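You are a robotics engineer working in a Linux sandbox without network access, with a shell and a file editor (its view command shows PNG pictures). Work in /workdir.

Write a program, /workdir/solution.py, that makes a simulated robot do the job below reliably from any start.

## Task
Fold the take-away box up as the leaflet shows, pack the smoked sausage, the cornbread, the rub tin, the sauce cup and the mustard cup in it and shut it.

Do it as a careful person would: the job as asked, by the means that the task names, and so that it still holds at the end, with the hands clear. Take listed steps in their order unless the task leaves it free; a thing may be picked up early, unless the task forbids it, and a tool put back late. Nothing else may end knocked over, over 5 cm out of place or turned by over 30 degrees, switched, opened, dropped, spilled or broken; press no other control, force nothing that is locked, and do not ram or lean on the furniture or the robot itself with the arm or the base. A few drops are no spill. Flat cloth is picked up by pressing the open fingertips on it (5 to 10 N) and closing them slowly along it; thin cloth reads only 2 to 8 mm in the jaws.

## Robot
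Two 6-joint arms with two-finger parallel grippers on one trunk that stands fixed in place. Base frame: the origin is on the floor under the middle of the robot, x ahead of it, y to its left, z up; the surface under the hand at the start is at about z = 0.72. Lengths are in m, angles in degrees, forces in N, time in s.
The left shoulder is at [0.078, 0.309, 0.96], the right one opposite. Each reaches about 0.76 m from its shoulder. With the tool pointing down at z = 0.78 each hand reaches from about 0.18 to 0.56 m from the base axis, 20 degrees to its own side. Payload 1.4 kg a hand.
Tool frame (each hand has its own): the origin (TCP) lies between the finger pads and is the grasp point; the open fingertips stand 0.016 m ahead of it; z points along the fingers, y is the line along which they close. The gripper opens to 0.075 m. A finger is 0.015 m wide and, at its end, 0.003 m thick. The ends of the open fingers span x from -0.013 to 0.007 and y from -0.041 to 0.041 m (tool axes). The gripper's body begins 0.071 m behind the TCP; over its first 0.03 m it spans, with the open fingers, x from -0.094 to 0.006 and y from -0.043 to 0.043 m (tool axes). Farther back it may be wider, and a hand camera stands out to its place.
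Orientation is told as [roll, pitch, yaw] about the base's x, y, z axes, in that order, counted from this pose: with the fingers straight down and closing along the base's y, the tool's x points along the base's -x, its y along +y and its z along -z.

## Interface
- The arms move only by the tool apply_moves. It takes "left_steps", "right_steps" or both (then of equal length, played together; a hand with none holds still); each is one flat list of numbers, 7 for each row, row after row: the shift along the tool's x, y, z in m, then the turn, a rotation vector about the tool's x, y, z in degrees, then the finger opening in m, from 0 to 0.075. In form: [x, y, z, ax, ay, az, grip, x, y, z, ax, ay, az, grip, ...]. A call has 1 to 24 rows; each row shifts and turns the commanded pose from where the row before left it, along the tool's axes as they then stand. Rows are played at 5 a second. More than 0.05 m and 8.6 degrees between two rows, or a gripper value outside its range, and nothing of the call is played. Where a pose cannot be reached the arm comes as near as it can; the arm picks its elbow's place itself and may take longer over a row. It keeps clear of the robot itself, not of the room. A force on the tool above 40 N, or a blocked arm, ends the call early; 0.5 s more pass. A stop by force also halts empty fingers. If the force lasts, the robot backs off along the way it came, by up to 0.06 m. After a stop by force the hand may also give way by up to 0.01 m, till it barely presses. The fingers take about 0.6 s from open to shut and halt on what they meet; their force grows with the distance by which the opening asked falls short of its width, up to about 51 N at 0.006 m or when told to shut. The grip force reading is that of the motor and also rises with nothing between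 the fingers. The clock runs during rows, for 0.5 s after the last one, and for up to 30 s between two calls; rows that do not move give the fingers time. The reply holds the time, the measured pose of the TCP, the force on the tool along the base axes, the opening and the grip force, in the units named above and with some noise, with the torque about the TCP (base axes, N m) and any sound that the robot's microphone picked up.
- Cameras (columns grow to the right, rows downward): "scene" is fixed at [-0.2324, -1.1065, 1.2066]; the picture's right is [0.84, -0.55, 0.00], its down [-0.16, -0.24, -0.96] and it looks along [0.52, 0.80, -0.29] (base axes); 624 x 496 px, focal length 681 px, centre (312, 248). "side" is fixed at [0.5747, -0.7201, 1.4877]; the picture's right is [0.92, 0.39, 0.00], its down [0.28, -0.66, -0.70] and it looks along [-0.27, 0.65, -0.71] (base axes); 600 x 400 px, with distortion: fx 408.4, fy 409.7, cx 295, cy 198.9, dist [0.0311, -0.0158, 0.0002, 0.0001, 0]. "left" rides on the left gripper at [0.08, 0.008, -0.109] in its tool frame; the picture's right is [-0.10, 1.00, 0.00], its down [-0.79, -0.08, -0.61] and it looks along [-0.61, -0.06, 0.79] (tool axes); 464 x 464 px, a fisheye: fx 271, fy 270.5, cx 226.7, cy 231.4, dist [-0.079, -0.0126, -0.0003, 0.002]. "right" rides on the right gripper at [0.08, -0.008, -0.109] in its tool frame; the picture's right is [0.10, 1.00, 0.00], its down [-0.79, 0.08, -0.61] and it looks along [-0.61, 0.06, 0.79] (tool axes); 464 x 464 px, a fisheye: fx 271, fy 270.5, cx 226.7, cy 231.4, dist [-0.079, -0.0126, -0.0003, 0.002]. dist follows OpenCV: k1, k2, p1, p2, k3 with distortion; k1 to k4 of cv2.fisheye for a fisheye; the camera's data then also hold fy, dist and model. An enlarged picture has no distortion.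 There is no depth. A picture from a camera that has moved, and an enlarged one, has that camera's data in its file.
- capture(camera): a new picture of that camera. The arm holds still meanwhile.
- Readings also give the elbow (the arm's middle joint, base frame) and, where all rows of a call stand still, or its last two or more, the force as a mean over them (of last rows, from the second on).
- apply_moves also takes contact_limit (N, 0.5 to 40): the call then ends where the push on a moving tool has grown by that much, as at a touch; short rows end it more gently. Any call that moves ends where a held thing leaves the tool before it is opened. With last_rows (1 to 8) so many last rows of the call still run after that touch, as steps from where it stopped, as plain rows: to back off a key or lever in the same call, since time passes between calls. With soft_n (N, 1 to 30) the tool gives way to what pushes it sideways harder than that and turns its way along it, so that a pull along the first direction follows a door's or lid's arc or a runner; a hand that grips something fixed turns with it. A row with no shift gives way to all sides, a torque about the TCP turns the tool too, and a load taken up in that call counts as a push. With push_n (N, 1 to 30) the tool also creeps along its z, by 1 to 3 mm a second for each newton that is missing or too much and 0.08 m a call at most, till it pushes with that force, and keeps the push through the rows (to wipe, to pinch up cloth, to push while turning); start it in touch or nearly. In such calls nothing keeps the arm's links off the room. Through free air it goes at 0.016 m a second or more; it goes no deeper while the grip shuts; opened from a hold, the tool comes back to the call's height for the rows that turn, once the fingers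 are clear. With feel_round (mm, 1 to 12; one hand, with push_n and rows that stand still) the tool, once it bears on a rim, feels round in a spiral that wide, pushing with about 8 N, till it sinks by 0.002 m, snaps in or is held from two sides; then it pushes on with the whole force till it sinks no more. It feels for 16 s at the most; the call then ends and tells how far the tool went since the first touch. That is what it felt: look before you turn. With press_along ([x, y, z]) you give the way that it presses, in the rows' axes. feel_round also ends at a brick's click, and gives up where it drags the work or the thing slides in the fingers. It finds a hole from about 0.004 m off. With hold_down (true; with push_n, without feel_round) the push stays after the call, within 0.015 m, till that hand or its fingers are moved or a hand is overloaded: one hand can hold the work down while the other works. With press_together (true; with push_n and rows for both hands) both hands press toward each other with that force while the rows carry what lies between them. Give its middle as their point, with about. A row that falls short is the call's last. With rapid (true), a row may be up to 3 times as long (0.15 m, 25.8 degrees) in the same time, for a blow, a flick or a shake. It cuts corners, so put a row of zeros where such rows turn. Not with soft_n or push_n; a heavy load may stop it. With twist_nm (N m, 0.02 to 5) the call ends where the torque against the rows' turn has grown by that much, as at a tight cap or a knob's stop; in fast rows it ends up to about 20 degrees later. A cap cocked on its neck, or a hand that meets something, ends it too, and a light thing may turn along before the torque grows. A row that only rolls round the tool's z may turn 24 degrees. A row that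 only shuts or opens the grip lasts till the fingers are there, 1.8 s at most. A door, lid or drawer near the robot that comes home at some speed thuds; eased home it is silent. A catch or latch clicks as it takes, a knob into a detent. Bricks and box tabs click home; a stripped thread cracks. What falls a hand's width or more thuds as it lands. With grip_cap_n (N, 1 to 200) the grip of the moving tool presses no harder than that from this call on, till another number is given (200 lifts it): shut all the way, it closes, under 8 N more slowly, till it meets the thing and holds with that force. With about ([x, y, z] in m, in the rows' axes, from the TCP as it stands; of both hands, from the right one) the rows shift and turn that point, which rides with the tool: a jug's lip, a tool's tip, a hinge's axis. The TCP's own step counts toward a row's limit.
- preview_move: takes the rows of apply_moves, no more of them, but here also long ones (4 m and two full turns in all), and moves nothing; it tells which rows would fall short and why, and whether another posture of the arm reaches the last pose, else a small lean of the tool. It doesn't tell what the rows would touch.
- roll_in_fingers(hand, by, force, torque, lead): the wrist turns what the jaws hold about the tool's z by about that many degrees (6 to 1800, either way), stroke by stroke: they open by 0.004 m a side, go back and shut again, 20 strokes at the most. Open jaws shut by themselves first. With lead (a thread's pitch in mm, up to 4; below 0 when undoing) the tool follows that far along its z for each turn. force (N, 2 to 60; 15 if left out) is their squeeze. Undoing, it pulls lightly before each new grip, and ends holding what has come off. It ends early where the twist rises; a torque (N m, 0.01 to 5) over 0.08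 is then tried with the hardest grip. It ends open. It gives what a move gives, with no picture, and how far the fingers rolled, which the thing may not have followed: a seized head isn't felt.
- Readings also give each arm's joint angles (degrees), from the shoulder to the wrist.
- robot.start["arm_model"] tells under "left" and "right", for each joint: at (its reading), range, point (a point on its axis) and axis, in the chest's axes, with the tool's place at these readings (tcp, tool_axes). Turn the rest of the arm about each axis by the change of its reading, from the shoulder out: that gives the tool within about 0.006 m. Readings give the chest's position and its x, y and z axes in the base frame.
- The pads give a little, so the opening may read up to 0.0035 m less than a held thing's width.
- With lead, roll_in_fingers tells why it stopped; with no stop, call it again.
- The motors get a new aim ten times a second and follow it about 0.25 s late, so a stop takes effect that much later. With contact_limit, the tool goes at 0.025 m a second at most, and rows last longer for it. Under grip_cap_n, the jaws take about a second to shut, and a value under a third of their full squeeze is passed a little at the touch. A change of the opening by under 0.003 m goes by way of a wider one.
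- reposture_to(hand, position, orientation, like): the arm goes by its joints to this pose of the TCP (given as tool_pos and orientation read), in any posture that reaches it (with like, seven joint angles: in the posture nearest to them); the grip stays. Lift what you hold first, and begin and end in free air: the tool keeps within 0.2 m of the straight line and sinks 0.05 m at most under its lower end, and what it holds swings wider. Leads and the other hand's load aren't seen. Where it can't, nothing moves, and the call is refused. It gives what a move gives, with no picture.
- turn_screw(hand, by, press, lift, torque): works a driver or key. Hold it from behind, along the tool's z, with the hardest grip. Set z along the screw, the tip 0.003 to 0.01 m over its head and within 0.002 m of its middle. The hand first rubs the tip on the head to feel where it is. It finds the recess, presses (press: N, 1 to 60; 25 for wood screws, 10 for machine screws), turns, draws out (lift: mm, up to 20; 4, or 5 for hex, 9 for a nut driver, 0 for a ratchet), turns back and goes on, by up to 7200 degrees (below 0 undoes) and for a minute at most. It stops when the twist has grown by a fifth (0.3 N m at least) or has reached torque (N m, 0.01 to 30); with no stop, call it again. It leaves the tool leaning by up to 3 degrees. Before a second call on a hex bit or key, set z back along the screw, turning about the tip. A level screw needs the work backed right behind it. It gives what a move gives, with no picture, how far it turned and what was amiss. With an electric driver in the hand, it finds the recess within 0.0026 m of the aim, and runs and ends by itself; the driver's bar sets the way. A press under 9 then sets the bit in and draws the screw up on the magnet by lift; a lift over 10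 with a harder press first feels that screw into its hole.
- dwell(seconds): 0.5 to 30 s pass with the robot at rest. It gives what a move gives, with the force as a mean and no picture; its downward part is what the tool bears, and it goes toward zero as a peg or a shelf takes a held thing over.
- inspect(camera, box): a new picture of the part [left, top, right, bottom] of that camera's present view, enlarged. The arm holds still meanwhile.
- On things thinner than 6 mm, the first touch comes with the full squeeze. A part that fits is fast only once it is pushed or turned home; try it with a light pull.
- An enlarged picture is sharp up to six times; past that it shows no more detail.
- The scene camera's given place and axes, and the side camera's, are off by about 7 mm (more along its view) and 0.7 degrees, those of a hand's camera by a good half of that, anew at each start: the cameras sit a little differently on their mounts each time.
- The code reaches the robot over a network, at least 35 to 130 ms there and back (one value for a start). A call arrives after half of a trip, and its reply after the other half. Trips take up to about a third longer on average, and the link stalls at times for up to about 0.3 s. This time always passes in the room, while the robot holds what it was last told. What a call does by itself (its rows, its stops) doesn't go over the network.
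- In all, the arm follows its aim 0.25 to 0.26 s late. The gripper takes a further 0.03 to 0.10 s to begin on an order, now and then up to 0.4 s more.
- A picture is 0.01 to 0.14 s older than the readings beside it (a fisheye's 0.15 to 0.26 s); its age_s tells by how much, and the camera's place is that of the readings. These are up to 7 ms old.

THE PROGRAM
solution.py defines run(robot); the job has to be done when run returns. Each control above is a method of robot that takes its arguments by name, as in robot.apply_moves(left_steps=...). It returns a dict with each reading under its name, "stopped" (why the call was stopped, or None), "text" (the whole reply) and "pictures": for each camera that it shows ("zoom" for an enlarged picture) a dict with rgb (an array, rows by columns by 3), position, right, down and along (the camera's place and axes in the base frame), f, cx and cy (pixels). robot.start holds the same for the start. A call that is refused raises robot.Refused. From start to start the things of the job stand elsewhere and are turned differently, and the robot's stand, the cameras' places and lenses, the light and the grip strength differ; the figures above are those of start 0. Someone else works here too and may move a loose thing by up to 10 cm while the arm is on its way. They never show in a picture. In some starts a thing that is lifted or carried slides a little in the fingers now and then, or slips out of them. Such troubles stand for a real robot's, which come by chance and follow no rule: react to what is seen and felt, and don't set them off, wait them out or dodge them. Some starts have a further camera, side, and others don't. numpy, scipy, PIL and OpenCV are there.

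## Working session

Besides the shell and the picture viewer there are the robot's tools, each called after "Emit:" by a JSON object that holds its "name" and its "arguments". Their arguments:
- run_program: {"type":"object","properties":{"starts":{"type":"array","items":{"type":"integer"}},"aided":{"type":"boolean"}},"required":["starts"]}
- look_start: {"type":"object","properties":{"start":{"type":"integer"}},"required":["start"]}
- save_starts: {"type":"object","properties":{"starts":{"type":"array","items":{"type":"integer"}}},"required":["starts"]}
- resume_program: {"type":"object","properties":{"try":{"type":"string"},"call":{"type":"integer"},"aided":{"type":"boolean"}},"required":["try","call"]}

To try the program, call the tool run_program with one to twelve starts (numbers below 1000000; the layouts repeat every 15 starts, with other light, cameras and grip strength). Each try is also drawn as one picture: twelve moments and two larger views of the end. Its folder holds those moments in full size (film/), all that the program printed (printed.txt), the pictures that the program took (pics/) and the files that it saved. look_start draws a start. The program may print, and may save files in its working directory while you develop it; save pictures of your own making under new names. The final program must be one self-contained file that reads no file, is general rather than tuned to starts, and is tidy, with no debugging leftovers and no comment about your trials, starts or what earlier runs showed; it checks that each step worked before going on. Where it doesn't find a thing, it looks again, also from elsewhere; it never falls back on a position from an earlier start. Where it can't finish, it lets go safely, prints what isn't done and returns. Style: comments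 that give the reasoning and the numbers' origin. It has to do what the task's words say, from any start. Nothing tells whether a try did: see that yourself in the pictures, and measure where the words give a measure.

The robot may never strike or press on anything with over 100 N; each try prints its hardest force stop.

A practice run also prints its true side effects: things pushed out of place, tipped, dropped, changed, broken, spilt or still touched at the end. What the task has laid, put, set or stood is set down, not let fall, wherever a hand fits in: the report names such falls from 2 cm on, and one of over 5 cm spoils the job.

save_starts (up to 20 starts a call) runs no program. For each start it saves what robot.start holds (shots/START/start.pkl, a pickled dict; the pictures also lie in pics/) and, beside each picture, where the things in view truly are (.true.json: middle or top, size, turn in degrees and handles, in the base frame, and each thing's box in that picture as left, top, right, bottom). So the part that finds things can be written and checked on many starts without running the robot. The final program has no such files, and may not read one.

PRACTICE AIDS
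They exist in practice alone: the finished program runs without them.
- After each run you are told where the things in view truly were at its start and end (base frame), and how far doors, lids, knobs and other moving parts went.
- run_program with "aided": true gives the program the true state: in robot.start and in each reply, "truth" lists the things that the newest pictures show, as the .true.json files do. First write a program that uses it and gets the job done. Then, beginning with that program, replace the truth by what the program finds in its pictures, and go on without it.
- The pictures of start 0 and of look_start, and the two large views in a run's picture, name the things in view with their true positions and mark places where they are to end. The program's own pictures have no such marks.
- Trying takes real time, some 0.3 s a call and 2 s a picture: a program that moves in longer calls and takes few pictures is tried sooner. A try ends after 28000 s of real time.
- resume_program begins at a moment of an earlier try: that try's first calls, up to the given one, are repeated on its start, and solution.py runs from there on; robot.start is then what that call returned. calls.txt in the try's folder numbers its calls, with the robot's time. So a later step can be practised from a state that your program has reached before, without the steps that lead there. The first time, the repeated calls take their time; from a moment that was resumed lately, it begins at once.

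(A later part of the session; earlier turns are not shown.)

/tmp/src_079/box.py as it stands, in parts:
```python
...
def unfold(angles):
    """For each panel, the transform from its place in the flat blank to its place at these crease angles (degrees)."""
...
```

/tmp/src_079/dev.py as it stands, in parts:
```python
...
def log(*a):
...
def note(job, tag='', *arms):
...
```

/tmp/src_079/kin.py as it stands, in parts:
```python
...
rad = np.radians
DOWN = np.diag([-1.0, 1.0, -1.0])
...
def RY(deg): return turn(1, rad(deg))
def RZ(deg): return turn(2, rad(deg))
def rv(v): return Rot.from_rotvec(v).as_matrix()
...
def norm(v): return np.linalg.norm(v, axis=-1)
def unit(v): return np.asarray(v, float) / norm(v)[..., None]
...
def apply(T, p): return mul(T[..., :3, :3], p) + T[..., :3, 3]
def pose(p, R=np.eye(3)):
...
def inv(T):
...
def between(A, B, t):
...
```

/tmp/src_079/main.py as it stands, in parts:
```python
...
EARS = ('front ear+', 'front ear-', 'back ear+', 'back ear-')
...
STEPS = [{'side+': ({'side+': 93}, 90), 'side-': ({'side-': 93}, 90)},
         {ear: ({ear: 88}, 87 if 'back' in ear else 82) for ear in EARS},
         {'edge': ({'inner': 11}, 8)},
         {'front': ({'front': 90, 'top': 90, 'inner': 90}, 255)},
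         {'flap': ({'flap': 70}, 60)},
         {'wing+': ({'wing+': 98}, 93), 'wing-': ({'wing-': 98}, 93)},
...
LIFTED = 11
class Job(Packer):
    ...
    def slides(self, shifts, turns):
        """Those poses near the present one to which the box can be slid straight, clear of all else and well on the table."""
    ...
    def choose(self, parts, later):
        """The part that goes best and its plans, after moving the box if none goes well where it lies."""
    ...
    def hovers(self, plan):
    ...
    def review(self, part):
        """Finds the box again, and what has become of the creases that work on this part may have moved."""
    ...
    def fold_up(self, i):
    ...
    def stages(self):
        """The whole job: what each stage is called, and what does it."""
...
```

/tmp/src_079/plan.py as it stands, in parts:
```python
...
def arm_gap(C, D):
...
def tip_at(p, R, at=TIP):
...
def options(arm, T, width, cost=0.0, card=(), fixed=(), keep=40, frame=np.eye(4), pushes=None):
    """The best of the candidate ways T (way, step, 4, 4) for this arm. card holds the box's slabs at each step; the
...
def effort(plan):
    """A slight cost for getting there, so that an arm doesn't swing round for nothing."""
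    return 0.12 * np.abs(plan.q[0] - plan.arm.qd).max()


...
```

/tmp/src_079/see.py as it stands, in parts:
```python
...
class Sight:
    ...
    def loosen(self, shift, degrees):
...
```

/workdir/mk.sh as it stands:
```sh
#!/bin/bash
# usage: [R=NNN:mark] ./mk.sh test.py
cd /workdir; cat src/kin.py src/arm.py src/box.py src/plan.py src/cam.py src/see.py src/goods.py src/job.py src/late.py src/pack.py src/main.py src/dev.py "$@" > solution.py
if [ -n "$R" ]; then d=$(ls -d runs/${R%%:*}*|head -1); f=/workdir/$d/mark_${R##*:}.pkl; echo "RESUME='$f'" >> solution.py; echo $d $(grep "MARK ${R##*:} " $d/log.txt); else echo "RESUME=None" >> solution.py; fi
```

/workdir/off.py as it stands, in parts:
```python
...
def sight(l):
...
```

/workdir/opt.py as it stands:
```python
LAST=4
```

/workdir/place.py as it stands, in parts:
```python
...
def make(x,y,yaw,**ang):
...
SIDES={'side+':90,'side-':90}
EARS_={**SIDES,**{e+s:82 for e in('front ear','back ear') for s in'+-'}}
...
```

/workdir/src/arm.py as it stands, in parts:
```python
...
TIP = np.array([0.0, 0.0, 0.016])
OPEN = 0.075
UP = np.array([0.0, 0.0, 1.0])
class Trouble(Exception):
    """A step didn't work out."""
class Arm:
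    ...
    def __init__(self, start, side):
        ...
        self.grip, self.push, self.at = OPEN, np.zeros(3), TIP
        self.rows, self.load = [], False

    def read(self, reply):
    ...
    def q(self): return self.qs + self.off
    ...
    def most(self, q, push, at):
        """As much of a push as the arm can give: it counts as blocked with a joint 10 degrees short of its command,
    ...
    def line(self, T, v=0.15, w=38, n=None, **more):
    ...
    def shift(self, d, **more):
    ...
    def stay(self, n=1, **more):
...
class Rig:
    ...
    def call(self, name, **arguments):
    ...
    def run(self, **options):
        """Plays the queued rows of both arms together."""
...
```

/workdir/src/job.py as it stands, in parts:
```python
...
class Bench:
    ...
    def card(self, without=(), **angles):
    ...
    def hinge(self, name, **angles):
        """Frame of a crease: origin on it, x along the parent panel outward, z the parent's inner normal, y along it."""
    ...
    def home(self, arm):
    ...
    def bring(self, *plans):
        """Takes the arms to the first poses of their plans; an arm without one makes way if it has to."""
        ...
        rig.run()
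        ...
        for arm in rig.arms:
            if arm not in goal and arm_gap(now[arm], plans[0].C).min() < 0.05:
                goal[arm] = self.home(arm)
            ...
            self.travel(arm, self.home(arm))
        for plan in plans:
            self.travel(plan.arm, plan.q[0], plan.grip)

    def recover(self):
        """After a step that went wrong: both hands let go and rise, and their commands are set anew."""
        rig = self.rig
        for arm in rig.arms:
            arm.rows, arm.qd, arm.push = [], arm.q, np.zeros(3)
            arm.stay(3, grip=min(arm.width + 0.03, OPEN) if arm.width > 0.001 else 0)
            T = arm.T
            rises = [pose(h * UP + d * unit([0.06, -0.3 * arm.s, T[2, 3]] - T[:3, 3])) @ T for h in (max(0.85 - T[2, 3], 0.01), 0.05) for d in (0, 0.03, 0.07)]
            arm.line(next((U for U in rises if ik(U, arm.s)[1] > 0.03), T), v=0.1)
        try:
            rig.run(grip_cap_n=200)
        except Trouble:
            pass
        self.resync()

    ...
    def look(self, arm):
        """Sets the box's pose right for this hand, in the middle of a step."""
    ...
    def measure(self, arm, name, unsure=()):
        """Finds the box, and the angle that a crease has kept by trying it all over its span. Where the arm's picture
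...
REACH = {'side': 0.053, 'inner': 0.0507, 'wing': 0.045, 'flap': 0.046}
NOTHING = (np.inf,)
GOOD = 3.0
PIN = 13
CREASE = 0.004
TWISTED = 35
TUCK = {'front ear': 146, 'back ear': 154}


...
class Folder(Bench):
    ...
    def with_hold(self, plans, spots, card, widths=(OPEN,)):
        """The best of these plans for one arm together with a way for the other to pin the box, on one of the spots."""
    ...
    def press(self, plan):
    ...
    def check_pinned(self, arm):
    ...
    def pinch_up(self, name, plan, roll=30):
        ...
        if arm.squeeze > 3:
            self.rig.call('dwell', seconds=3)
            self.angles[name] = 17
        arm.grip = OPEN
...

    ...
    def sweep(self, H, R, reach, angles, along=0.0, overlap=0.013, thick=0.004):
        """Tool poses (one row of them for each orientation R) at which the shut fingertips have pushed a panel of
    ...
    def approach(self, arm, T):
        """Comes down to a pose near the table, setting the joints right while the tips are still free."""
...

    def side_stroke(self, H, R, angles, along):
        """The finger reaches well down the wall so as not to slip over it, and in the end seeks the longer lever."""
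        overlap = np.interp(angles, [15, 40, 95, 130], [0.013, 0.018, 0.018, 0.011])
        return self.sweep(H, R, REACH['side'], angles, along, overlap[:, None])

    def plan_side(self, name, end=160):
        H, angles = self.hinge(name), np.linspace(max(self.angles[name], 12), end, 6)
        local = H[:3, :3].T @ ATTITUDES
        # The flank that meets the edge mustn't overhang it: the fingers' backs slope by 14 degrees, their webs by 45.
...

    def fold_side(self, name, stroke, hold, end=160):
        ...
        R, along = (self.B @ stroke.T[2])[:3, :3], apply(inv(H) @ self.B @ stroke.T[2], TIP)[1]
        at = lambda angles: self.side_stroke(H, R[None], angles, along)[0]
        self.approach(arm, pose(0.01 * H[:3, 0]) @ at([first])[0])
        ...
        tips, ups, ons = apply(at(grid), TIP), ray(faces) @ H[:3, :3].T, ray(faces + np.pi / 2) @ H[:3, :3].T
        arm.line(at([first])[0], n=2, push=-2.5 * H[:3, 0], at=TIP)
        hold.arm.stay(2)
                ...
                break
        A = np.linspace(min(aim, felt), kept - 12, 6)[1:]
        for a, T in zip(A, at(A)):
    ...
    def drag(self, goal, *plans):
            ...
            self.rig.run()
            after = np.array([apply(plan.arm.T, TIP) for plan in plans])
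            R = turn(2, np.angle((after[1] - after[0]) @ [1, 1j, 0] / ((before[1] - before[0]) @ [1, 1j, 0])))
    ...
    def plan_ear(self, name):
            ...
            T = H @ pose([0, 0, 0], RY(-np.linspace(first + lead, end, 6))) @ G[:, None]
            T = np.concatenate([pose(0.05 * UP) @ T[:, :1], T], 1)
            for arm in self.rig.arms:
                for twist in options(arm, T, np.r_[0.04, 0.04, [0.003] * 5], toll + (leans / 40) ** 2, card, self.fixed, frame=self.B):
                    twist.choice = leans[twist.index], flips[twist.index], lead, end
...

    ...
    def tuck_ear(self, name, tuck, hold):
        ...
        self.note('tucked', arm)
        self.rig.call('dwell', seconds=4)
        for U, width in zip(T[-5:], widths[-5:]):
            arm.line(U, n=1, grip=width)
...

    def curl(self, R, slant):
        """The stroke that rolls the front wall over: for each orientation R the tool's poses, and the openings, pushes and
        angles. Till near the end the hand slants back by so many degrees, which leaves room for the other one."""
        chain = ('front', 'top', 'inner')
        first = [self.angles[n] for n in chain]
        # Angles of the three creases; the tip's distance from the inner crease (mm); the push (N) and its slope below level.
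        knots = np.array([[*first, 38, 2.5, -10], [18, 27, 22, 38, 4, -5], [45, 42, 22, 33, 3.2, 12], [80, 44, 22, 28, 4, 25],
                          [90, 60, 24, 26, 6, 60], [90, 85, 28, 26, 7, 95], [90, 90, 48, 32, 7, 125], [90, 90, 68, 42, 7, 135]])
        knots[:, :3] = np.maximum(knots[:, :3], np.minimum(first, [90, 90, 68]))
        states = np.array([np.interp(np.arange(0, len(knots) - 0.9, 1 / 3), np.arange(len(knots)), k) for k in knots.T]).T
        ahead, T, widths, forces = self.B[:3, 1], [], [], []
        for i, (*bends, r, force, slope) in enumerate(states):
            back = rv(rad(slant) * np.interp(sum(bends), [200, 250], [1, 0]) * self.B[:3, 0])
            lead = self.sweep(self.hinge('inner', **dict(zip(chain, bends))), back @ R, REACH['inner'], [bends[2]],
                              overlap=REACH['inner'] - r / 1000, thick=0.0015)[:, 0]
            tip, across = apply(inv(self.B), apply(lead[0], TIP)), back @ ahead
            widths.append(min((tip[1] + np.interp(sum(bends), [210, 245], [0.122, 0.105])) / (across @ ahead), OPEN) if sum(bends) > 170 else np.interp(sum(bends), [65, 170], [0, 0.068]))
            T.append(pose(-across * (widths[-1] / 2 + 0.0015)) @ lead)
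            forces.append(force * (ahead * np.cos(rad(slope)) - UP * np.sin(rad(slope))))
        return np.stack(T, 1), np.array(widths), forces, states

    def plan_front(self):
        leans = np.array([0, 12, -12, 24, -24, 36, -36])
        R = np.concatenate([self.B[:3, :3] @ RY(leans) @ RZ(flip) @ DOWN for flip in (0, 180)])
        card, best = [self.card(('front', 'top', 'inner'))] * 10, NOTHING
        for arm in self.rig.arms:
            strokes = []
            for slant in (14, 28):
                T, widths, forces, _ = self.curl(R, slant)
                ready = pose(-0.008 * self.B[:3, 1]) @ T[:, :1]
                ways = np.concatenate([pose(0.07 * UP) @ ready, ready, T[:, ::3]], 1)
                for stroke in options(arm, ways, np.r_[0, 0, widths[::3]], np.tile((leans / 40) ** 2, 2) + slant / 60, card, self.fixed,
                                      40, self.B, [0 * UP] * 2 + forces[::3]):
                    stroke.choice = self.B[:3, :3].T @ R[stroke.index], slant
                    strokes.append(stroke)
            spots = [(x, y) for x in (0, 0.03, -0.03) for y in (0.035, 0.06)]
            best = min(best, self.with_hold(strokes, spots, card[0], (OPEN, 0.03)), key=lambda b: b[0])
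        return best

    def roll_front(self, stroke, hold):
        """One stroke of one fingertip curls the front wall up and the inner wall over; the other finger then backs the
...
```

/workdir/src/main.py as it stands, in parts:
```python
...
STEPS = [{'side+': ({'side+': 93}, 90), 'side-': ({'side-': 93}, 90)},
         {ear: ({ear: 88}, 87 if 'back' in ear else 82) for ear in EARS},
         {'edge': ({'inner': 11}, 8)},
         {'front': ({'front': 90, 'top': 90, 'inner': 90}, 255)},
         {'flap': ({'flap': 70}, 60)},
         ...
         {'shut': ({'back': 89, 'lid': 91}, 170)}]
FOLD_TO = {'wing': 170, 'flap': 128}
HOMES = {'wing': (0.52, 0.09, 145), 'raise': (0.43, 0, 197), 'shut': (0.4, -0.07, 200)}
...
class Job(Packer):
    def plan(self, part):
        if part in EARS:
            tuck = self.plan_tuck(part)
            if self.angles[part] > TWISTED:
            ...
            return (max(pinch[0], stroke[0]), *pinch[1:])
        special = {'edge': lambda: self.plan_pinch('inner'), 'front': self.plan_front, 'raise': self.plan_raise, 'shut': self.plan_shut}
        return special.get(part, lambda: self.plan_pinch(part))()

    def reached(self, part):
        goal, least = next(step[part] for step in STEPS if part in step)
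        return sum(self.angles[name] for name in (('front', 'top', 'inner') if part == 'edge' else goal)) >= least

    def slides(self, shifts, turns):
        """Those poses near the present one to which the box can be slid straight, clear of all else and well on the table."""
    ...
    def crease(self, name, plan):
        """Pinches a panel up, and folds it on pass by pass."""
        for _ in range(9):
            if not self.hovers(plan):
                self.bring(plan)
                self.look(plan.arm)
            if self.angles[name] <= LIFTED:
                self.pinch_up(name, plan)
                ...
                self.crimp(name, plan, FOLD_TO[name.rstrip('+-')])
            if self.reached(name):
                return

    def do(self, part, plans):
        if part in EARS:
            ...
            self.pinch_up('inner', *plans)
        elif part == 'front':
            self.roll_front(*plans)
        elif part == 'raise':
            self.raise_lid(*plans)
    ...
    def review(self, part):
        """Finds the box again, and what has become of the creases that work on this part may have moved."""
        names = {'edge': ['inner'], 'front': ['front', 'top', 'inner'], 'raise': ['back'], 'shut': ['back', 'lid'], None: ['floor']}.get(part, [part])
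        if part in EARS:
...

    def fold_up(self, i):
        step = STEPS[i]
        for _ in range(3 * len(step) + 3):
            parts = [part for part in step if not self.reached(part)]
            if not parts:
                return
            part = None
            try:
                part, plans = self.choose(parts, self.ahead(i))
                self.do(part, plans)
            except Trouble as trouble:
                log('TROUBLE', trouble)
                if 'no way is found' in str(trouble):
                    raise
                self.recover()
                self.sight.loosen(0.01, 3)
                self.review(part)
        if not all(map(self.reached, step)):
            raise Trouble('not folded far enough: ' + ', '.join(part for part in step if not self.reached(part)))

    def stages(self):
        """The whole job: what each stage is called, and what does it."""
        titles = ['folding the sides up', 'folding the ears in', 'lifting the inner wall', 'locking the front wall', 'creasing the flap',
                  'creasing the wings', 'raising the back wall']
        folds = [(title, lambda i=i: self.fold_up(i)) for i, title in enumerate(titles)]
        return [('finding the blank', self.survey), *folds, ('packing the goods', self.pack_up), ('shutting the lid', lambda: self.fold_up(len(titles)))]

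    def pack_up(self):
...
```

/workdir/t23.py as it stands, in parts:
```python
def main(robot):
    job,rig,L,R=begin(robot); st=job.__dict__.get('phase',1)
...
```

```bash
cd /workdir && python - <<'E'
def sub(f,a,b):
    s=open(f).read(); assert a in s,(f,a); open(f,'w').write(s.replace(a,b,1))
def cut(f,a,b,new):
    s=open(f).read(); i=s.index(a); j=s.index(b,i) if b else len(s); open(f,'w').write(s[:i]+new+s[j:])
J='src/job.py'
# ---- side stroke
cut(J,"    def side_stroke(self","    def plan_side(self",'''    def side_stroke(self, H, R, angles, along):
        """A low edge sticks to the finger where it is met. From 55 degrees on the finger slides down the wall so as not
        to slip over it, and in the end it seeks the longer lever."""
        met = np.clip(REACH['side'] * np.sin(rad(min(angles[0], 90))) - 0.007, 0.006, 0.016)
        overlap = np.interp(angles, [55, 85, 100, 125], [met, 0.016, 0.016, 0.01])
        return self.sweep(H, R, REACH['side'], angles, along, overlap[:, None])

''')
sub(J,"at = lambda angles: self.side_stroke(H, R[None], angles, along)[0]","at = lambda angles: self.side_stroke(H, R[None], np.r_[first, angles], along)[0, 1:]")
cut(J,"        arm.line(at([first])[0], n=2, push=-2.5 * H[:3, 0], at=TIP)","        A = np.linspace(min(aim, felt)",'''        arm.line(at([first])[0], n=3, push=-2.5 * H[:3, 0], at=TIP)
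        hold.arm.stay(3)
        aim, felt, lift, extra, held, waits = first, max(int(first), 56), 0.0, 0.0, 0, 0
        for k in range(17):
            # The tip sticks once the load is on, so it is set right on the wall's face just before, at 128 degrees.
            goal = min(felt + 26, 128 if waits < 3 else end + 6)
            angles = np.r_[np.linspace(aim, goal, 3 + int(abs(goal - aim) / 10))[1:], [goal] * (4 if held else 1)]
            for aim, T in zip(angles, at(angles)):
                i = int(min(aim, felt + 15))
                push = self.side_push(name, i, first) + extra * ons[i]
                arm.line(pose(lift * ups[i]) @ T, n=1, push=arm.most(arm.qd, push, TIP))
                hold.arm.stay(1, push=-PIN * UP - 0.4 * push * [1, 1, 0])
            self.rig.run()
            slid = max((pinned - apply(hold.arm.T, TIP)) @ H[:3, 0], 0)
            beyond = apply(arm.T, TIP) + slid * H[:3, 0] - tips
            felt = int(max(np.argmax(np.r_[(beyond * ons).sum(1) < 0, True]) - 1, first))
            low = -beyond[felt] @ ups[felt]
            self.note('aim %d felt %d low %.0f lift %.0f extra %.1f slid %.0f' % (aim, felt, low * 1e3, lift * 1e3, extra, slid * 1e3), arm)
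            if slid > 0.02 or low > 0.032 or felt > min(aim + 40, 174) or felt < 60 + 5 * (k - 3) < 105:
                raise Trouble('the %s does not follow the finger' % name)
            if felt < 62:
                lift, felt = lift + 0.005, 56
                continue
            waits += 3 if felt > 114 and abs(low) < 0.004 else felt > 114
            lift = np.clip(lift + 0.7 * low, -0.008, 0.014)
            extra = np.clip(extra + 0.2 * (min(aim - 8, end) - felt), -3 - 9 * (held > 0), 14)
            # Past 137 degrees the wall's ears meet the flat end walls, and give way only by and by.
            held += felt > end - 6
            if held > 2:
                break
''')
# ---- flat drag with feedback
cut(J,"            for plan in plans:\n                # The card slides","            after = np.array(",'''            for plan in plans:
                way = between(self.B, goal, np.arange(1, n + 1) / n) @ plan.T[1]
                plan.arm.stay(2, push=SLIDE * (0.45 * unit(apply(way[-1], TIP) - apply(plan.arm.aim, TIP)) - UP))
                for T in way:
                    plan.arm.line(T, n=1)
            for _ in range(4):
                self.rig.run()
                lags = [(apply(plan.arm.aim, TIP) - apply(plan.arm.T, TIP)) * [1, 1, 0] for plan in plans]
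                if max(map(norm, lags)) < 0.008:
                    break
                for plan, lag in zip(plans, lags):
                    push = plan.arm.push + 200 * lag
                    plan.arm.stay(4, push=plan.arm.most(plan.arm.qd, push * np.r_[[min(1, 14 / norm(push[:2]))] * 2, 1], TIP))
            for plan in plans:
                plan.arm.stay(2, push=-SLIDE * UP)
            self.rig.run()
''')
sub(J,"PIN = 13\n","PIN, SLIDE = 13, 7\n")
# ---- ear: the pose at which the jaws come down is planned too
sub(J,"            T = np.concatenate([pose(0.05 * UP) @ T[:, :1], T], 1)\n            for arm in self.rig.arms:\n                for twist in options(arm, T, np.r_[0.04, 0.04, [0.003] * 5]",
"            down = tip_at(apply(H @ pose([0, 0, 0], RY(-first - 5)) @ G, TIP), T[:, 0, :3, :3])[:, None]\n            T = np.concatenate([pose(0.05 * UP) @ down, down, T[:, 1:]], 1)\n            for arm in self.rig.arms:\n                for twist in options(arm, T, np.r_[0.04, 0.04, [0.003] * 5]")
sub(J,"TUCK = {'front ear': 146, 'back ear': 154}","TUCK = {'front ear': 151, 'back ear': 158}")
sub(J,"        self.rig.call('dwell', seconds=4)\n        for U, width in zip(T[-5:]","        self.rig.call('dwell', seconds=3)\n        for U, width in zip(T[-5:]")
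sub(J,"arm_gap(now[arm], plans[0].C).min() < 0.05:","arm_gap(now[arm], plans[0].C).min() < 0.07:")
# ---- front
cut(J,"    def curl(self, R, slant):",None,'''    def curl(self, R, slant):
        """The stroke that raises the front wall or, once that is creased, rolls it over: for each orientation R the tool's
        poses, and the openings and pushes. Till near the end the hand slants back by so many degrees, which leaves room
        for the other one."""
        first = [self.angles[n] for n in CHAIN]
        edge = apply(unfold(self.angles)['inner'], [0, -0.1997, 0])[2]
        met = np.clip(1000 * (REACH['inner'] - edge) + 5, 14, 46)
        give = np.array([42, 22]) if met > 30 else np.add(first[1:], 10)
        # Angles of the three creases; the tip's distance from the inner crease (mm); the push (N) and its slope below level.
        # An unbroken crease takes half as much again as a broken one, so the wall is lifted rather than pushed at first:
        # that gives the front crease the longer lever.
        if self.angles['front'] < CREASED:
            knots = np.array([[*first, met, 2.5, -20], [20, *0.65 * give, met, 4, -30], [45, *0.9 * give, met, 3.5, -15],
                              [66, *give, met - 1, 3, 0], [84, *give, met - 3, 3, 12]])
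        else:
            knots = np.array([[*first, 30, 2, -10], [60, 40, 18, 30, 3.2, 5], [82, 48, 22, 28, 4, 25], [90, 60, 24, 26, 6, 60],
                              [90, 85, 28, 26, 7, 95], [90, 90, 48, 32, 7, 125], [90, 90, 68, 42, 7, 135]])
        knots[:, :3] = np.minimum(np.maximum(knots[:, :3], first), [90, 90, 68])
        states = np.array([np.interp(np.arange(0, len(knots) - 0.9, 1 / 3), np.arange(len(knots)), k) for k in knots.T]).T
        ahead, T, widths, forces = self.B[:3, 1], [], [], []
        for *bends, r, force, slope in states:
            total, back = sum(bends), rv(rad(slant) * np.interp(sum(bends), [200, 250], [1, 0]) * self.B[:3, 0])
            lead = self.sweep(self.hinge('inner', **dict(zip(CHAIN, bends))), back @ R, REACH['inner'], [bends[2]],
                              overlap=REACH['inner'] - r / 1000, thick=0.0015)[:, 0]
            tip, across = apply(inv(self.B), apply(lead[0], TIP)), back @ ahead
            # The jaws open on the way, so that the rear finger comes down outside the front wall.
            rear = (tip[1] + np.interp(total, [210, 245], [0.122, 0.105])) / (across @ ahead)
            widths.append(0 if self.angles['front'] < CREASED else min(rear, OPEN) if total > 170 else np.interp(total, [95, 170], [0, 0.068]))
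            T.append(pose(-across * (widths[-1] / 2 + 0.0015)) @ lead)
            forces.append(force * (ahead * np.cos(rad(slope)) - UP * np.sin(rad(slope))))
        return np.stack(T, 1), np.array(widths), forces

    def behind(self, T):
        """Where the finger comes down before the stroke: farther off where the wall stands, for that is known less well."""
        return pose(-np.interp(sum(self.angles[n] for n in CHAIN), [15, 50], [0.008, 0.028]) * self.B[:3, 1]) @ T

    def plan_front(self):
        leans = np.array([0, 12, -12, 24, -24, 36, -36])
        R = np.concatenate([self.B[:3, :3] @ RY(leans) @ RZ(flip) @ DOWN for flip in (0, 180)])
        best = NOTHING
        for arm in self.rig.arms:
            strokes = []
            for slant in (14, 28):
                T, widths, forces = self.curl(R, slant)
                ready = self.behind(T[:, :1])
                ways = np.concatenate([pose(0.07 * UP) @ ready, ready, T[:, ::3]], 1)
                cost = np.tile((leans / 40) ** 2, 2) + (slant if self.angles['front'] >= CREASED else 28 - slant) / 60
                for stroke in options(arm, ways, np.r_[widths[0], widths[0], widths[::3]], cost, [self.card(CHAIN)] * ways.shape[1], self.fixed,
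                                      40, self.B, [0 * UP] * 2 + forces[::3]):
                    stroke.choice = self.B[:3, :3].T @ R[stroke.index], slant
                    strokes.append(stroke)
            spots = [(x, y) for x in (0, 0.03, -0.03) for y in (0.035, 0.06)]
            best = min(best, self.with_hold(strokes, spots, self.card(CHAIN), (OPEN, 0.03)), key=lambda b: b[0])
        return best

    def roll_front(self, stroke, hold):
        """A first stroke of one fingertip creases the front wall. A second one stands it up and curls the inner wall over;
        the other finger then backs the front wall while the jaws squeeze the inner wall home."""
        arm, ahead = stroke.arm, self.B[:3, 1]
        self.bring(hold, stroke)
        self.press(hold)
        self.look(arm)
        (T,), widths, forces = self.curl((self.B[:3, :3] @ stroke.choice[0])[None], stroke.choice[1])
        if sum(self.angles[n] for n in CHAIN) > 240:
            # The inner wall is down already, its tabs on the floor beside their slots.
            arm.line(pose(0.06 * UP) @ T[-1], grip=0.05).line(T[-1], v=0.08)
            return self.lock_front(arm, T[-1], hold)
        self.approach(arm, self.behind(T[0]))
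        self.rig.run()
        self.note('ready', arm, hold.arm)
        self.check_pinned(hold.arm)
        arm.line(T[0], v=0.04, push=2.5 * ahead)
        for i in range(1, len(T)):
            arm.line(T[i], n=1, grip=widths[i], push=forces[i])
            if i % 3 == 0:
                self.rig.run()
                self.note('curl %d' % (i // 3), arm)
                if norm(apply(arm.T, TIP) - apply(T[i], TIP)) > 0.023:
                    raise Trouble('the front wall does not follow the finger')
        if self.angles['front'] >= CREASED:
            return self.lock_front(arm, T[-1], hold)
        self.rig.call('dwell', seconds=3)
        for U in T[-3:5:-2]:
            arm.line(U, n=1, push=0 * UP)
        arm.shift(-0.035 * ahead).shift(0.04 * UP)
        self.lift(hold)
        self.angles.update(front=42, top=max(self.angles['top'], 22), inner=8)
        self.measure(arm, 'front', CHAIN[1:])
        self.measure(arm, 'top', CHAIN[2:])

    def lock_front(self, arm, T, hold):
        middle = [apply(inv(self.B) @ T, TIP)[0], -0.0855, 0.011]
        at = lambda roll: tip_at(apply(self.B, middle), rv(rad(roll) * self.B[:3, 0]) @ T[:3, :3])
        arm.line(at(0), n=4, grip=0.004, push=0 * UP)
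        self.rig.run(grip_cap_n=20)
        self.note('closing', arm)
        # The two tabs click into their slots when the wall is squeezed upright and then drawn down or pushed in.
        # Each try gives the squeeze (N), the hand's roll (degrees), and the push down and inward (N).
        for cap, roll, down, inward in ((20, 4, 0, 0), (40, 5, 0, 0), (40, -4, 0, 0), (40, 5, 0, 0), (15, 0, 18, 0), (40, 0, 6, 6),
                                        (40, 9, 0, 3), (15, -3, 18, 4), (40, -5, 5, 6), (12, 4, 18, -3)):
            if self.rig.clicks >= 2:
                break
            arm.line(at(roll), n=4, push=arm.most(arm.qd, inward * self.B[:3, 1] - down * UP, TIP)).stay(1)
            self.rig.run(grip_cap_n=cap)
            self.note('cap %d roll %d push %d %d' % (cap, roll, down, inward), arm)
        width = arm.width
        arm.stay(4, push=0 * UP).stay(1, grip=0.035).shift(0.07 * UP)
        self.rig.run(grip_cap_n=200)
        self.lift(hold)
        if self.rig.clicks < 2:
            self.angles.update(zip(CHAIN, (88, 77, 100) if width < 0.018 else (55, 50, 35)))
            raise Trouble('the tabs have not clicked home')
        self.angles.update(zip(CHAIN, LOCKED))
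        self.measure(arm, 'floor')
''')
sub(J,"TWISTED = 35\n","TWISTED = 35\nCHAIN, CREASED, LOCKED = ('front', 'top', 'inner'), 22, (90, 83, 97)\n")
M='src/main.py'
sub(M,"""         {'front': ({'front': 90, 'top': 90, 'inner': 90}, 255)},""","""         {'front': (dict(zip(CHAIN, LOCKED)), 255)},""")
sub(M,"87 if 'back' in ear else 82)","87 if 'back' in ear else 81)")
sub(M,"""        return sum(self.angles[name] for name in (('front', 'top', 'inner') if part == 'edge' else goal)) >= least""",
"""        if part == 'front':
            return self.rig.clicks >= 2
        return sum(self.angles[name] for name in (CHAIN if part == 'edge' else goal)) >= least""")
sub(M,"""            if not self.hovers(plan):
                self.bring(plan)
                self.look(plan.arm)
            if self.angles[name] <= LIFTED:""","""            if self.rig.adrift or not self.hovers(plan):
                self.bring(plan)
                self.look(plan.arm)
            before = self.angles[name]
            if before <= LIFTED:""")
sub(M,"""            if self.reached(name):
                return

    def do""","""            fails += self.angles[name] < before + 3
            if self.reached(name) or fails > 1:
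                return

    def do""")
sub(M,"        for _ in range(9):\n            if self.rig.adrift","        fails = 0\n        for _ in range(9):\n            if self.rig.adrift")
sub(M,"'front': ['front', 'top', 'inner'], 'raise'","'front': [*CHAIN], 'raise'")
sub(M,"""        if part in EARS:
            names.insert""","""        if part == 'front' and self.reached(part):
            names = ['floor']
            self.angles.update(zip(CHAIN, LOCKED))
        if part in EARS:
            names.insert""")
cut(M,"    def fold_up(self, i):","    def stages(self):",'''    def fold_up(self, i):
        step = STEPS[i]
        for arm in self.rig.arms:
            arm.misses = []
        for _ in range(4 * len(step) + 5):
            parts = [part for part in step if not self.reached(part)]
            if not parts:
                return
            part, plans, before = None, (), sum(self.angles.values())
            try:
                part, plans = self.choose(parts, self.ahead(i))
                before = self.progress(part)
                self.do(part, plans)
            except Trouble as trouble:
                log('TROUBLE', trouble)
                if 'no way is found' in str(trouble):
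                    raise
                self.recover()
                self.sight.loosen(0.01, 3)
                self.review(part)
            # A posture that has got nowhere is shunned, so that the next try goes another way.
            if plans and not self.reached(part) and self.progress(part) < before + 3:
                plans[0].arm.misses.append(plans[0].q[1])
        if not all(map(self.reached, step)):
            raise Trouble('not folded far enough: ' + ', '.join(part for part in step if not self.reached(part)))

''')
sub(M,"            part, plans, before = None, (), sum(self.angles.values())\n","            part, plans = None, ()\n")
cut(M,"    def reached(self, part):","    def slides(self",'''    def progress(self, part):
        return sum(self.angles[name] for name in (CHAIN if part == 'edge' else PARTS[part][0]))

    def reached(self, part):
        return self.rig.clicks >= 2 if part == 'front' else self.progress(part) >= PARTS[part][1]

''')
sub(M,"FOLD_TO = {","PARTS = {part: aim for step in STEPS for part, aim in step.items()}\nFOLD_TO = {")
sub(M,"""        special = {'edge'""","""        if part == 'front' and self.angles['front'] < CREASED:
            stroke, angles = self.plan_front(), self.angles
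            self.angles = {**angles, 'front': 42, 'top': 22, 'inner': 8}
            roll, self.angles = self.plan_front(), angles
            return (max(stroke[0], roll[0]), *stroke[1:])
        special = {'edge'""")
P='src/plan.py'
sub(P,'''    """A slight cost for getting there, so that an arm doesn't swing round for nothing."""
    return 0.12 * np.abs(plan.q[0] - plan.arm.qd).max()''','''    """A slight cost for getting there, so that an arm doesn't swing round for nothing, and one for a posture that has failed."""
    return 0.12 * np.abs(plan.q[0] - plan.arm.qd).max() + sum(np.abs(plan.q[1:2] - q).max(initial=0) < 0.15 and len(plan.q) > 1 for q in plan.arm.misses)''')
sub('src/arm.py',"        self.rows, self.load = [], False","        self.rows, self.load, self.misses = [], False, []")
E
cat > tmp/p25.py <<'E'
import sys; sys.path.insert(0,'/workdir')
from place import *
j=make(.42,0,180,**EARS_,inner=11)
for ang in ({'inner':11},{'front':42,'top':22,'inner':8},{'front':9,'top':52,'inner':6},{'front':88,'top':77,'inner':100}):
    j.angles.update(ang); b=j.plan('front'); print(ang,b[0],b[1].choice[1],b[1].arm.side)
    (T,),w,f=j.curl((j.B[:3,:3]@b[1].choice[0])[None],b[1].choice[1])
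    print([(tuple((apply(inv(j.B)@U,TIP)[1:]*1e3).round().astype(int).tolist()),int(x*1e3)) for U,x in zip(T[::3],w[::3])])
j=make(.46,0,180,**{'side+':15}); b=j.plan('side+'); print(b[0])
H=j.hinge('side+'); print((apply(inv(H)@j.side_stroke(H,(j.B@b[1].T[2])[None,:3,:3],np.array([15,30,55,82,110,128,160.]),0)[0],TIP)*1e3).round()[:,::2].tolist())
j=make(.42,0,180,**SIDES,**{e:-40 for e in EARS}); print([round(j.plan(e)[0],1) for e in EARS])
E
echo "LAST=0" > opt.py; ./mk.sh t23.py opt.py; python tmp/p25.py
```

```text
{'inner': 11} 1.097338925443289 28 left
[((-201, 5), 0), ((-169, 63), 0), ((-121, 91), 0), ((-82, 92), 0), ((-56, 83), 0)]
{'front': 42, 'top': 22, 'inner': 8} 1.097338925443289 14 left
[((-146, 70), 0), ((-114, 79), 20), ((-95, 68), 51), ((-91, 54), 66), ((-91, 39), 66), ((-87, 29), 55), ((-86, 16), 41)]
{'front': 9, 'top': 52, 'inner': 6} 1.097338925443289 28 left
[((-154, 27), 0), ((-147, 39), 0), ((-123, 59), 0), ((-98, 64), 0), ((-80, 62), 0)]
{'front': 88, 'top': 77, 'inner': 100} 1.1300038735023408 14 left
[((-89, 32), 47), ((-89, 32), 47), ((-89, 34), 45), ((-89, 35), 44), ((-88, 33), 38), ((-88, 26), 37), ((-86, 16), 41)]
1.0718913691669567
[[54.0, 5.0], [48.0, 18.0], [33.0, 35.0], [11.0, 37.0], [-9.0, 39.0], [-24.0, 36.0], [-40.0, 17.0]]
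[np.float64(2.0), np.float64(1.2), np.float64(2.0), np.float64(1.2)]
```

```bash
cd /workdir; cat >> t23.py <<'E'
    log('wall',time.strftime('%H:%M:%S'))
E
sed -i 's/^def main(robot):/def main(robot):\n    log("wall",time.strftime("%H:%M:%S"))/' t23.py; ./mk.sh t23.py opt.py; nproc
```

```text
2
```

Emit:
{"name": "run_program", "arguments": {"starts": [1], "aided": true}}

```text
start 1: the program ran to its end; ended at 11 s after 10 calls; force stops 0; side effects: none; picture: runs/081_start1/film.png
truly, at the start (base frame, m): take-away box middle [0.479, -0.01, 0.721], turned -180.0 degrees; smoked sausage middle [0.478, 0.383, 0.739], turned -154.0 degrees; take-away box inside top [0.479, -0.012, 0.723], turned -180.0 degrees; cornbread middle [0.586, 0.436, 0.741], turned 116.0 degrees; rub tin middle [0.491, -0.441, 0.739], turned -93.0 degrees; sauce cup middle [0.321, -0.432, 0.742], turned -93.0 degrees; mustard cup middle [0.406, -0.436, 0.742], turned -93.0 degrees; take-away box right back ear middle [0.352, -0.126, 0.721], turned to 0.0 degrees (shut 90.0, open 0.0); take-away box right lid wing middle [0.362, -0.241, 0.721], turned to 0.0 degrees (shut 90.0, open 0.0); take-away box right side middle [0.351, -0.011, 0.721], turned to 0.0 degrees (shut 90.0, open 0.0); take-away box back wall middle [0.48, -0.126, 0.721], turned to -0.0 degrees (shut 90.0, open 0.0); take-away box lid middle [0.48, -0.237, 0.721], turned to 0.0 degrees (shut 90.0, open 0.0); serving board middle [0.519, 0.403, 0.725], turned 116.0 degrees; take-away box lid flap middle [0.481, -0.343, 0.721], turned to 0.0 degrees (shut 90.0, open 0.0); take-away box right front ear middle [0.35, 0.104, 0.721], turned to -0.0 degrees (shut 90.0, open 0.0); sauce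 board middle [0.406, -0.436, 0.724], turned -93.0 degrees
truly, at the end (base frame, m): take-away box middle [0.479, -0.01, 0.721], turned -180.0 degrees; smoked sausage middle [0.478, 0.383, 0.739], turned -154.0 degrees; take-away box inside top [0.479, -0.012, 0.723], turned -180.0 degrees; cornbread middle [0.586, 0.436, 0.741], turned 116.0 degrees; rub tin middle [0.491, -0.441, 0.739], turned -93.0 degrees; sauce cup middle [0.321, -0.432, 0.742], turned -93.0 degrees; mustard cup middle [0.406, -0.436, 0.742], turned -93.0 degrees; sauce board middle [0.406, -0.436, 0.724], turned -93.0 degrees; take-away box right front ear middle [0.35, 0.104, 0.721], turned to -0.0 degrees (shut 90.0, open 0.0); take-away box right side middle [0.351, -0.011, 0.721], turned to 0.0 degrees (shut 90.0, open 0.0); take-away box lid flap middle [0.481, -0.343, 0.721], turned to 0.0 degrees (shut 90.0, open 0.0); take-away box front wall middle [0.478, 0.105, 0.721], turned to -0.0 degrees (shut 90.0, open 0.0); take-away box wall top middle [0.478, 0.135, 0.721], turned to -0.0 degrees (shut 90.0, open 0.0); take-away box inner wall middle [0.478, 0.165, 0.721], turned to -0.0 degrees (shut 90.0, open 0.0); take-away box right lid wing middle [0.362, -0.241, 0.721], turned to 0.0 degrees (shut 90.0, open 0.0); take-away box right back ear middle [0.352, -0.126, 0.721], turned to 0.0 degrees (shut 90.0, open 0.0)
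truly, parts that move: take-away box right back ear turns from 90 (shut) to 0 (open) degrees: 0 at the start, 0 to 0 on the way, 0 at the end; take-away box right lid wing turns from 90 (shut) to 0 (open) degrees: 0 at the start, 0 to 0 on the way, 0 at the end; take-away box right side turns from 90 (shut) to 0 (open) degrees: 0 at the start, 0 to 0 on the way, 0 at the end; take-away box back wall turns from 90 (shut) to 0 (open) degrees: -0 at the start, -0 to -0 on the way, -0 at the end; take-away box lid turns from 90 (shut) to 0 (open) degrees: 0 at the start, 0 to 0 on the way, 0 at the end; take-away box lid flap turns from 90 (shut) to 0 (open) degrees: 0 at the start, 0 to 0 on the way, 0 at the end; take-away box right front ear turns from 90 (shut) to 0 (open) degrees: -0 at the start, -0 to -0 on the way, -0 at the end; take-away box inner wall turns from 90 (shut) to 0 (open) degrees: -0 at the start, -0 to -0 on the way, -0 at the end
```

Emit:
{"name": "run_program", "arguments": {"starts": [12], "aided": true}}

```text
start 12: the program ran to its end; ended at 11 s after 10 calls; force stops 0; side effects: none; picture: runs/082_start12/film.png
truly, at the start (base frame, m): take-away box middle [0.431, 0.049, 0.721], turned -153.0 degrees; smoked sausage middle [0.462, 0.508, 0.739], turned 92.0 degrees; take-away box inside top [0.432, 0.047, 0.723], turned -153.0 degrees; cornbread middle [0.466, 0.388, 0.741], turned 2.0 degrees; rub tin middle [0.483, -0.391, 0.739], turned -94.0 degrees; sauce cup middle [0.313, -0.38, 0.742], turned -94.0 degrees; mustard cup middle [0.398, -0.385, 0.742], turned -94.0 degrees; take-away box right back ear middle [0.368, -0.111, 0.721], turned to 0.0 degrees (shut 90.0, open 0.0); take-away box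 right lid wing middle [0.429, -0.209, 0.721], turned to 0.0 degrees (shut 90.0, open 0.0); take-away box right front ear middle [0.265, 0.094, 0.721], turned to -0.0 degrees (shut 90.0, open 0.0); take-away box wall top middle [0.365, 0.179, 0.721], turned to -0.0 degrees (shut 90.0, open 0.0); take-away box inner wall middle [0.352, 0.205, 0.721], turned to -0.0 degrees (shut 90.0, open 0.0); take-away box front wall middle [0.379, 0.152, 0.721], turned to -0.0 degrees (shut 90.0, open 0.0); take-away box right side middle [0.316, -0.009, 0.721], turned to 0.0 degrees (shut 90.0, open 0.0); take-away box back wall middle [0.483, -0.054, 0.721], turned to -0.0 degrees (shut 90.0, open 0.0); take-away box lid middle [0.533, -0.153, 0.721], turned to 0.0 degrees (shut 90.0, open 0.0)
truly, at the end (base frame, m): take-away box middle [0.431, 0.049, 0.721], turned -153.0 degrees; smoked sausage middle [0.462, 0.508, 0.739], turned 92.0 degrees; take-away box inside top [0.432, 0.047, 0.723], turned -153.0 degrees; cornbread middle [0.466, 0.388, 0.741], turned 2.0 degrees; rub tin middle [0.483, -0.391, 0.739], turned -94.0 degrees; sauce cup middle [0.313, -0.38, 0.742], turned -94.0 degrees; mustard cup middle [0.398, -0.385, 0.742], turned -94.0 degrees; take-away box right front ear middle [0.265, 0.094, 0.721], turned to -0.0 degrees (shut 90.0, open 0.0); take-away box front wall middle [0.379, 0.152, 0.721], turned to -0.0 degrees (shut 90.0, open 0.0); take-away box wall top middle [0.365, 0.179, 0.721], turned to -0.0 degrees (shut 90.0, open 0.0); take-away box inner wall middle [0.352, 0.205, 0.721], turned to -0.0 degrees (shut 90.0, open 0.0); sauce board middle [0.398, -0.385, 0.724], turned -94.0 degrees; take-away box right side middle [0.316, -0.009,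 0.721], turned to 0.0 degrees (shut 90.0, open 0.0); take-away box left front ear middle [0.493, 0.209, 0.721], turned to -0.0 degrees (shut 90.0, open 0.0); take-away box right back ear middle [0.368, -0.111, 0.721], turned to 0.0 degrees (shut 90.0, open 0.0); take-away box left side middle [0.545, 0.107, 0.721], turned to 0.0 degrees (shut 90.0, open 0.0)
truly, parts that move: take-away box right back ear turns from 90 (shut) to 0 (open) degrees: 0 at the start, 0 to 0 on the way, 0 at the end; take-away box right lid wing turns from 90 (shut) to 0 (open) degrees: 0 at the start, 0 to 0 on the way, 0 at the end; take-away box right front ear turns from 90 (shut) to 0 (open) degrees: -0 at the start, -0 to -0 on the way, -0 at the end; take-away box wall top turns from 90 (shut) to 0 (open) degrees: -0 at the start, -0 to -0 on the way, -0 at the end; take-away box inner wall turns from 90 (shut) to 0 (open) degrees: -0 at the start, -0 to -0 on the way, -0 at the end; take-away box front wall turns from 90 (shut) to 0 (open) degrees: -0 at the start, -0 to -0 on the way, -0 at the end; take-away box right side turns from 90 (shut) to 0 (open) degrees: 0 at the start, 0 to 0 on the way, 0 at the end; take-away box back wall turns from 90 (shut) to 0 (open) degrees: -0 at the start, -0 to -0 on the way, -0 at the end
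```

```bash
cd /workdir && grep -H wall runs/08[12]*/log.txt
```

```text
runs/081_start1/log.txt:wall 15:02:58
runs/081_start1/log.txt:wall 15:03:17
runs/082_start12/log.txt:wall 15:03:59
runs/082_start12/log.txt:wall 15:04:20
```

```bash
cd /workdir && echo "LAST=9" > opt.py; ./mk.sh t23.py opt.py
```

```text
(no output)
```

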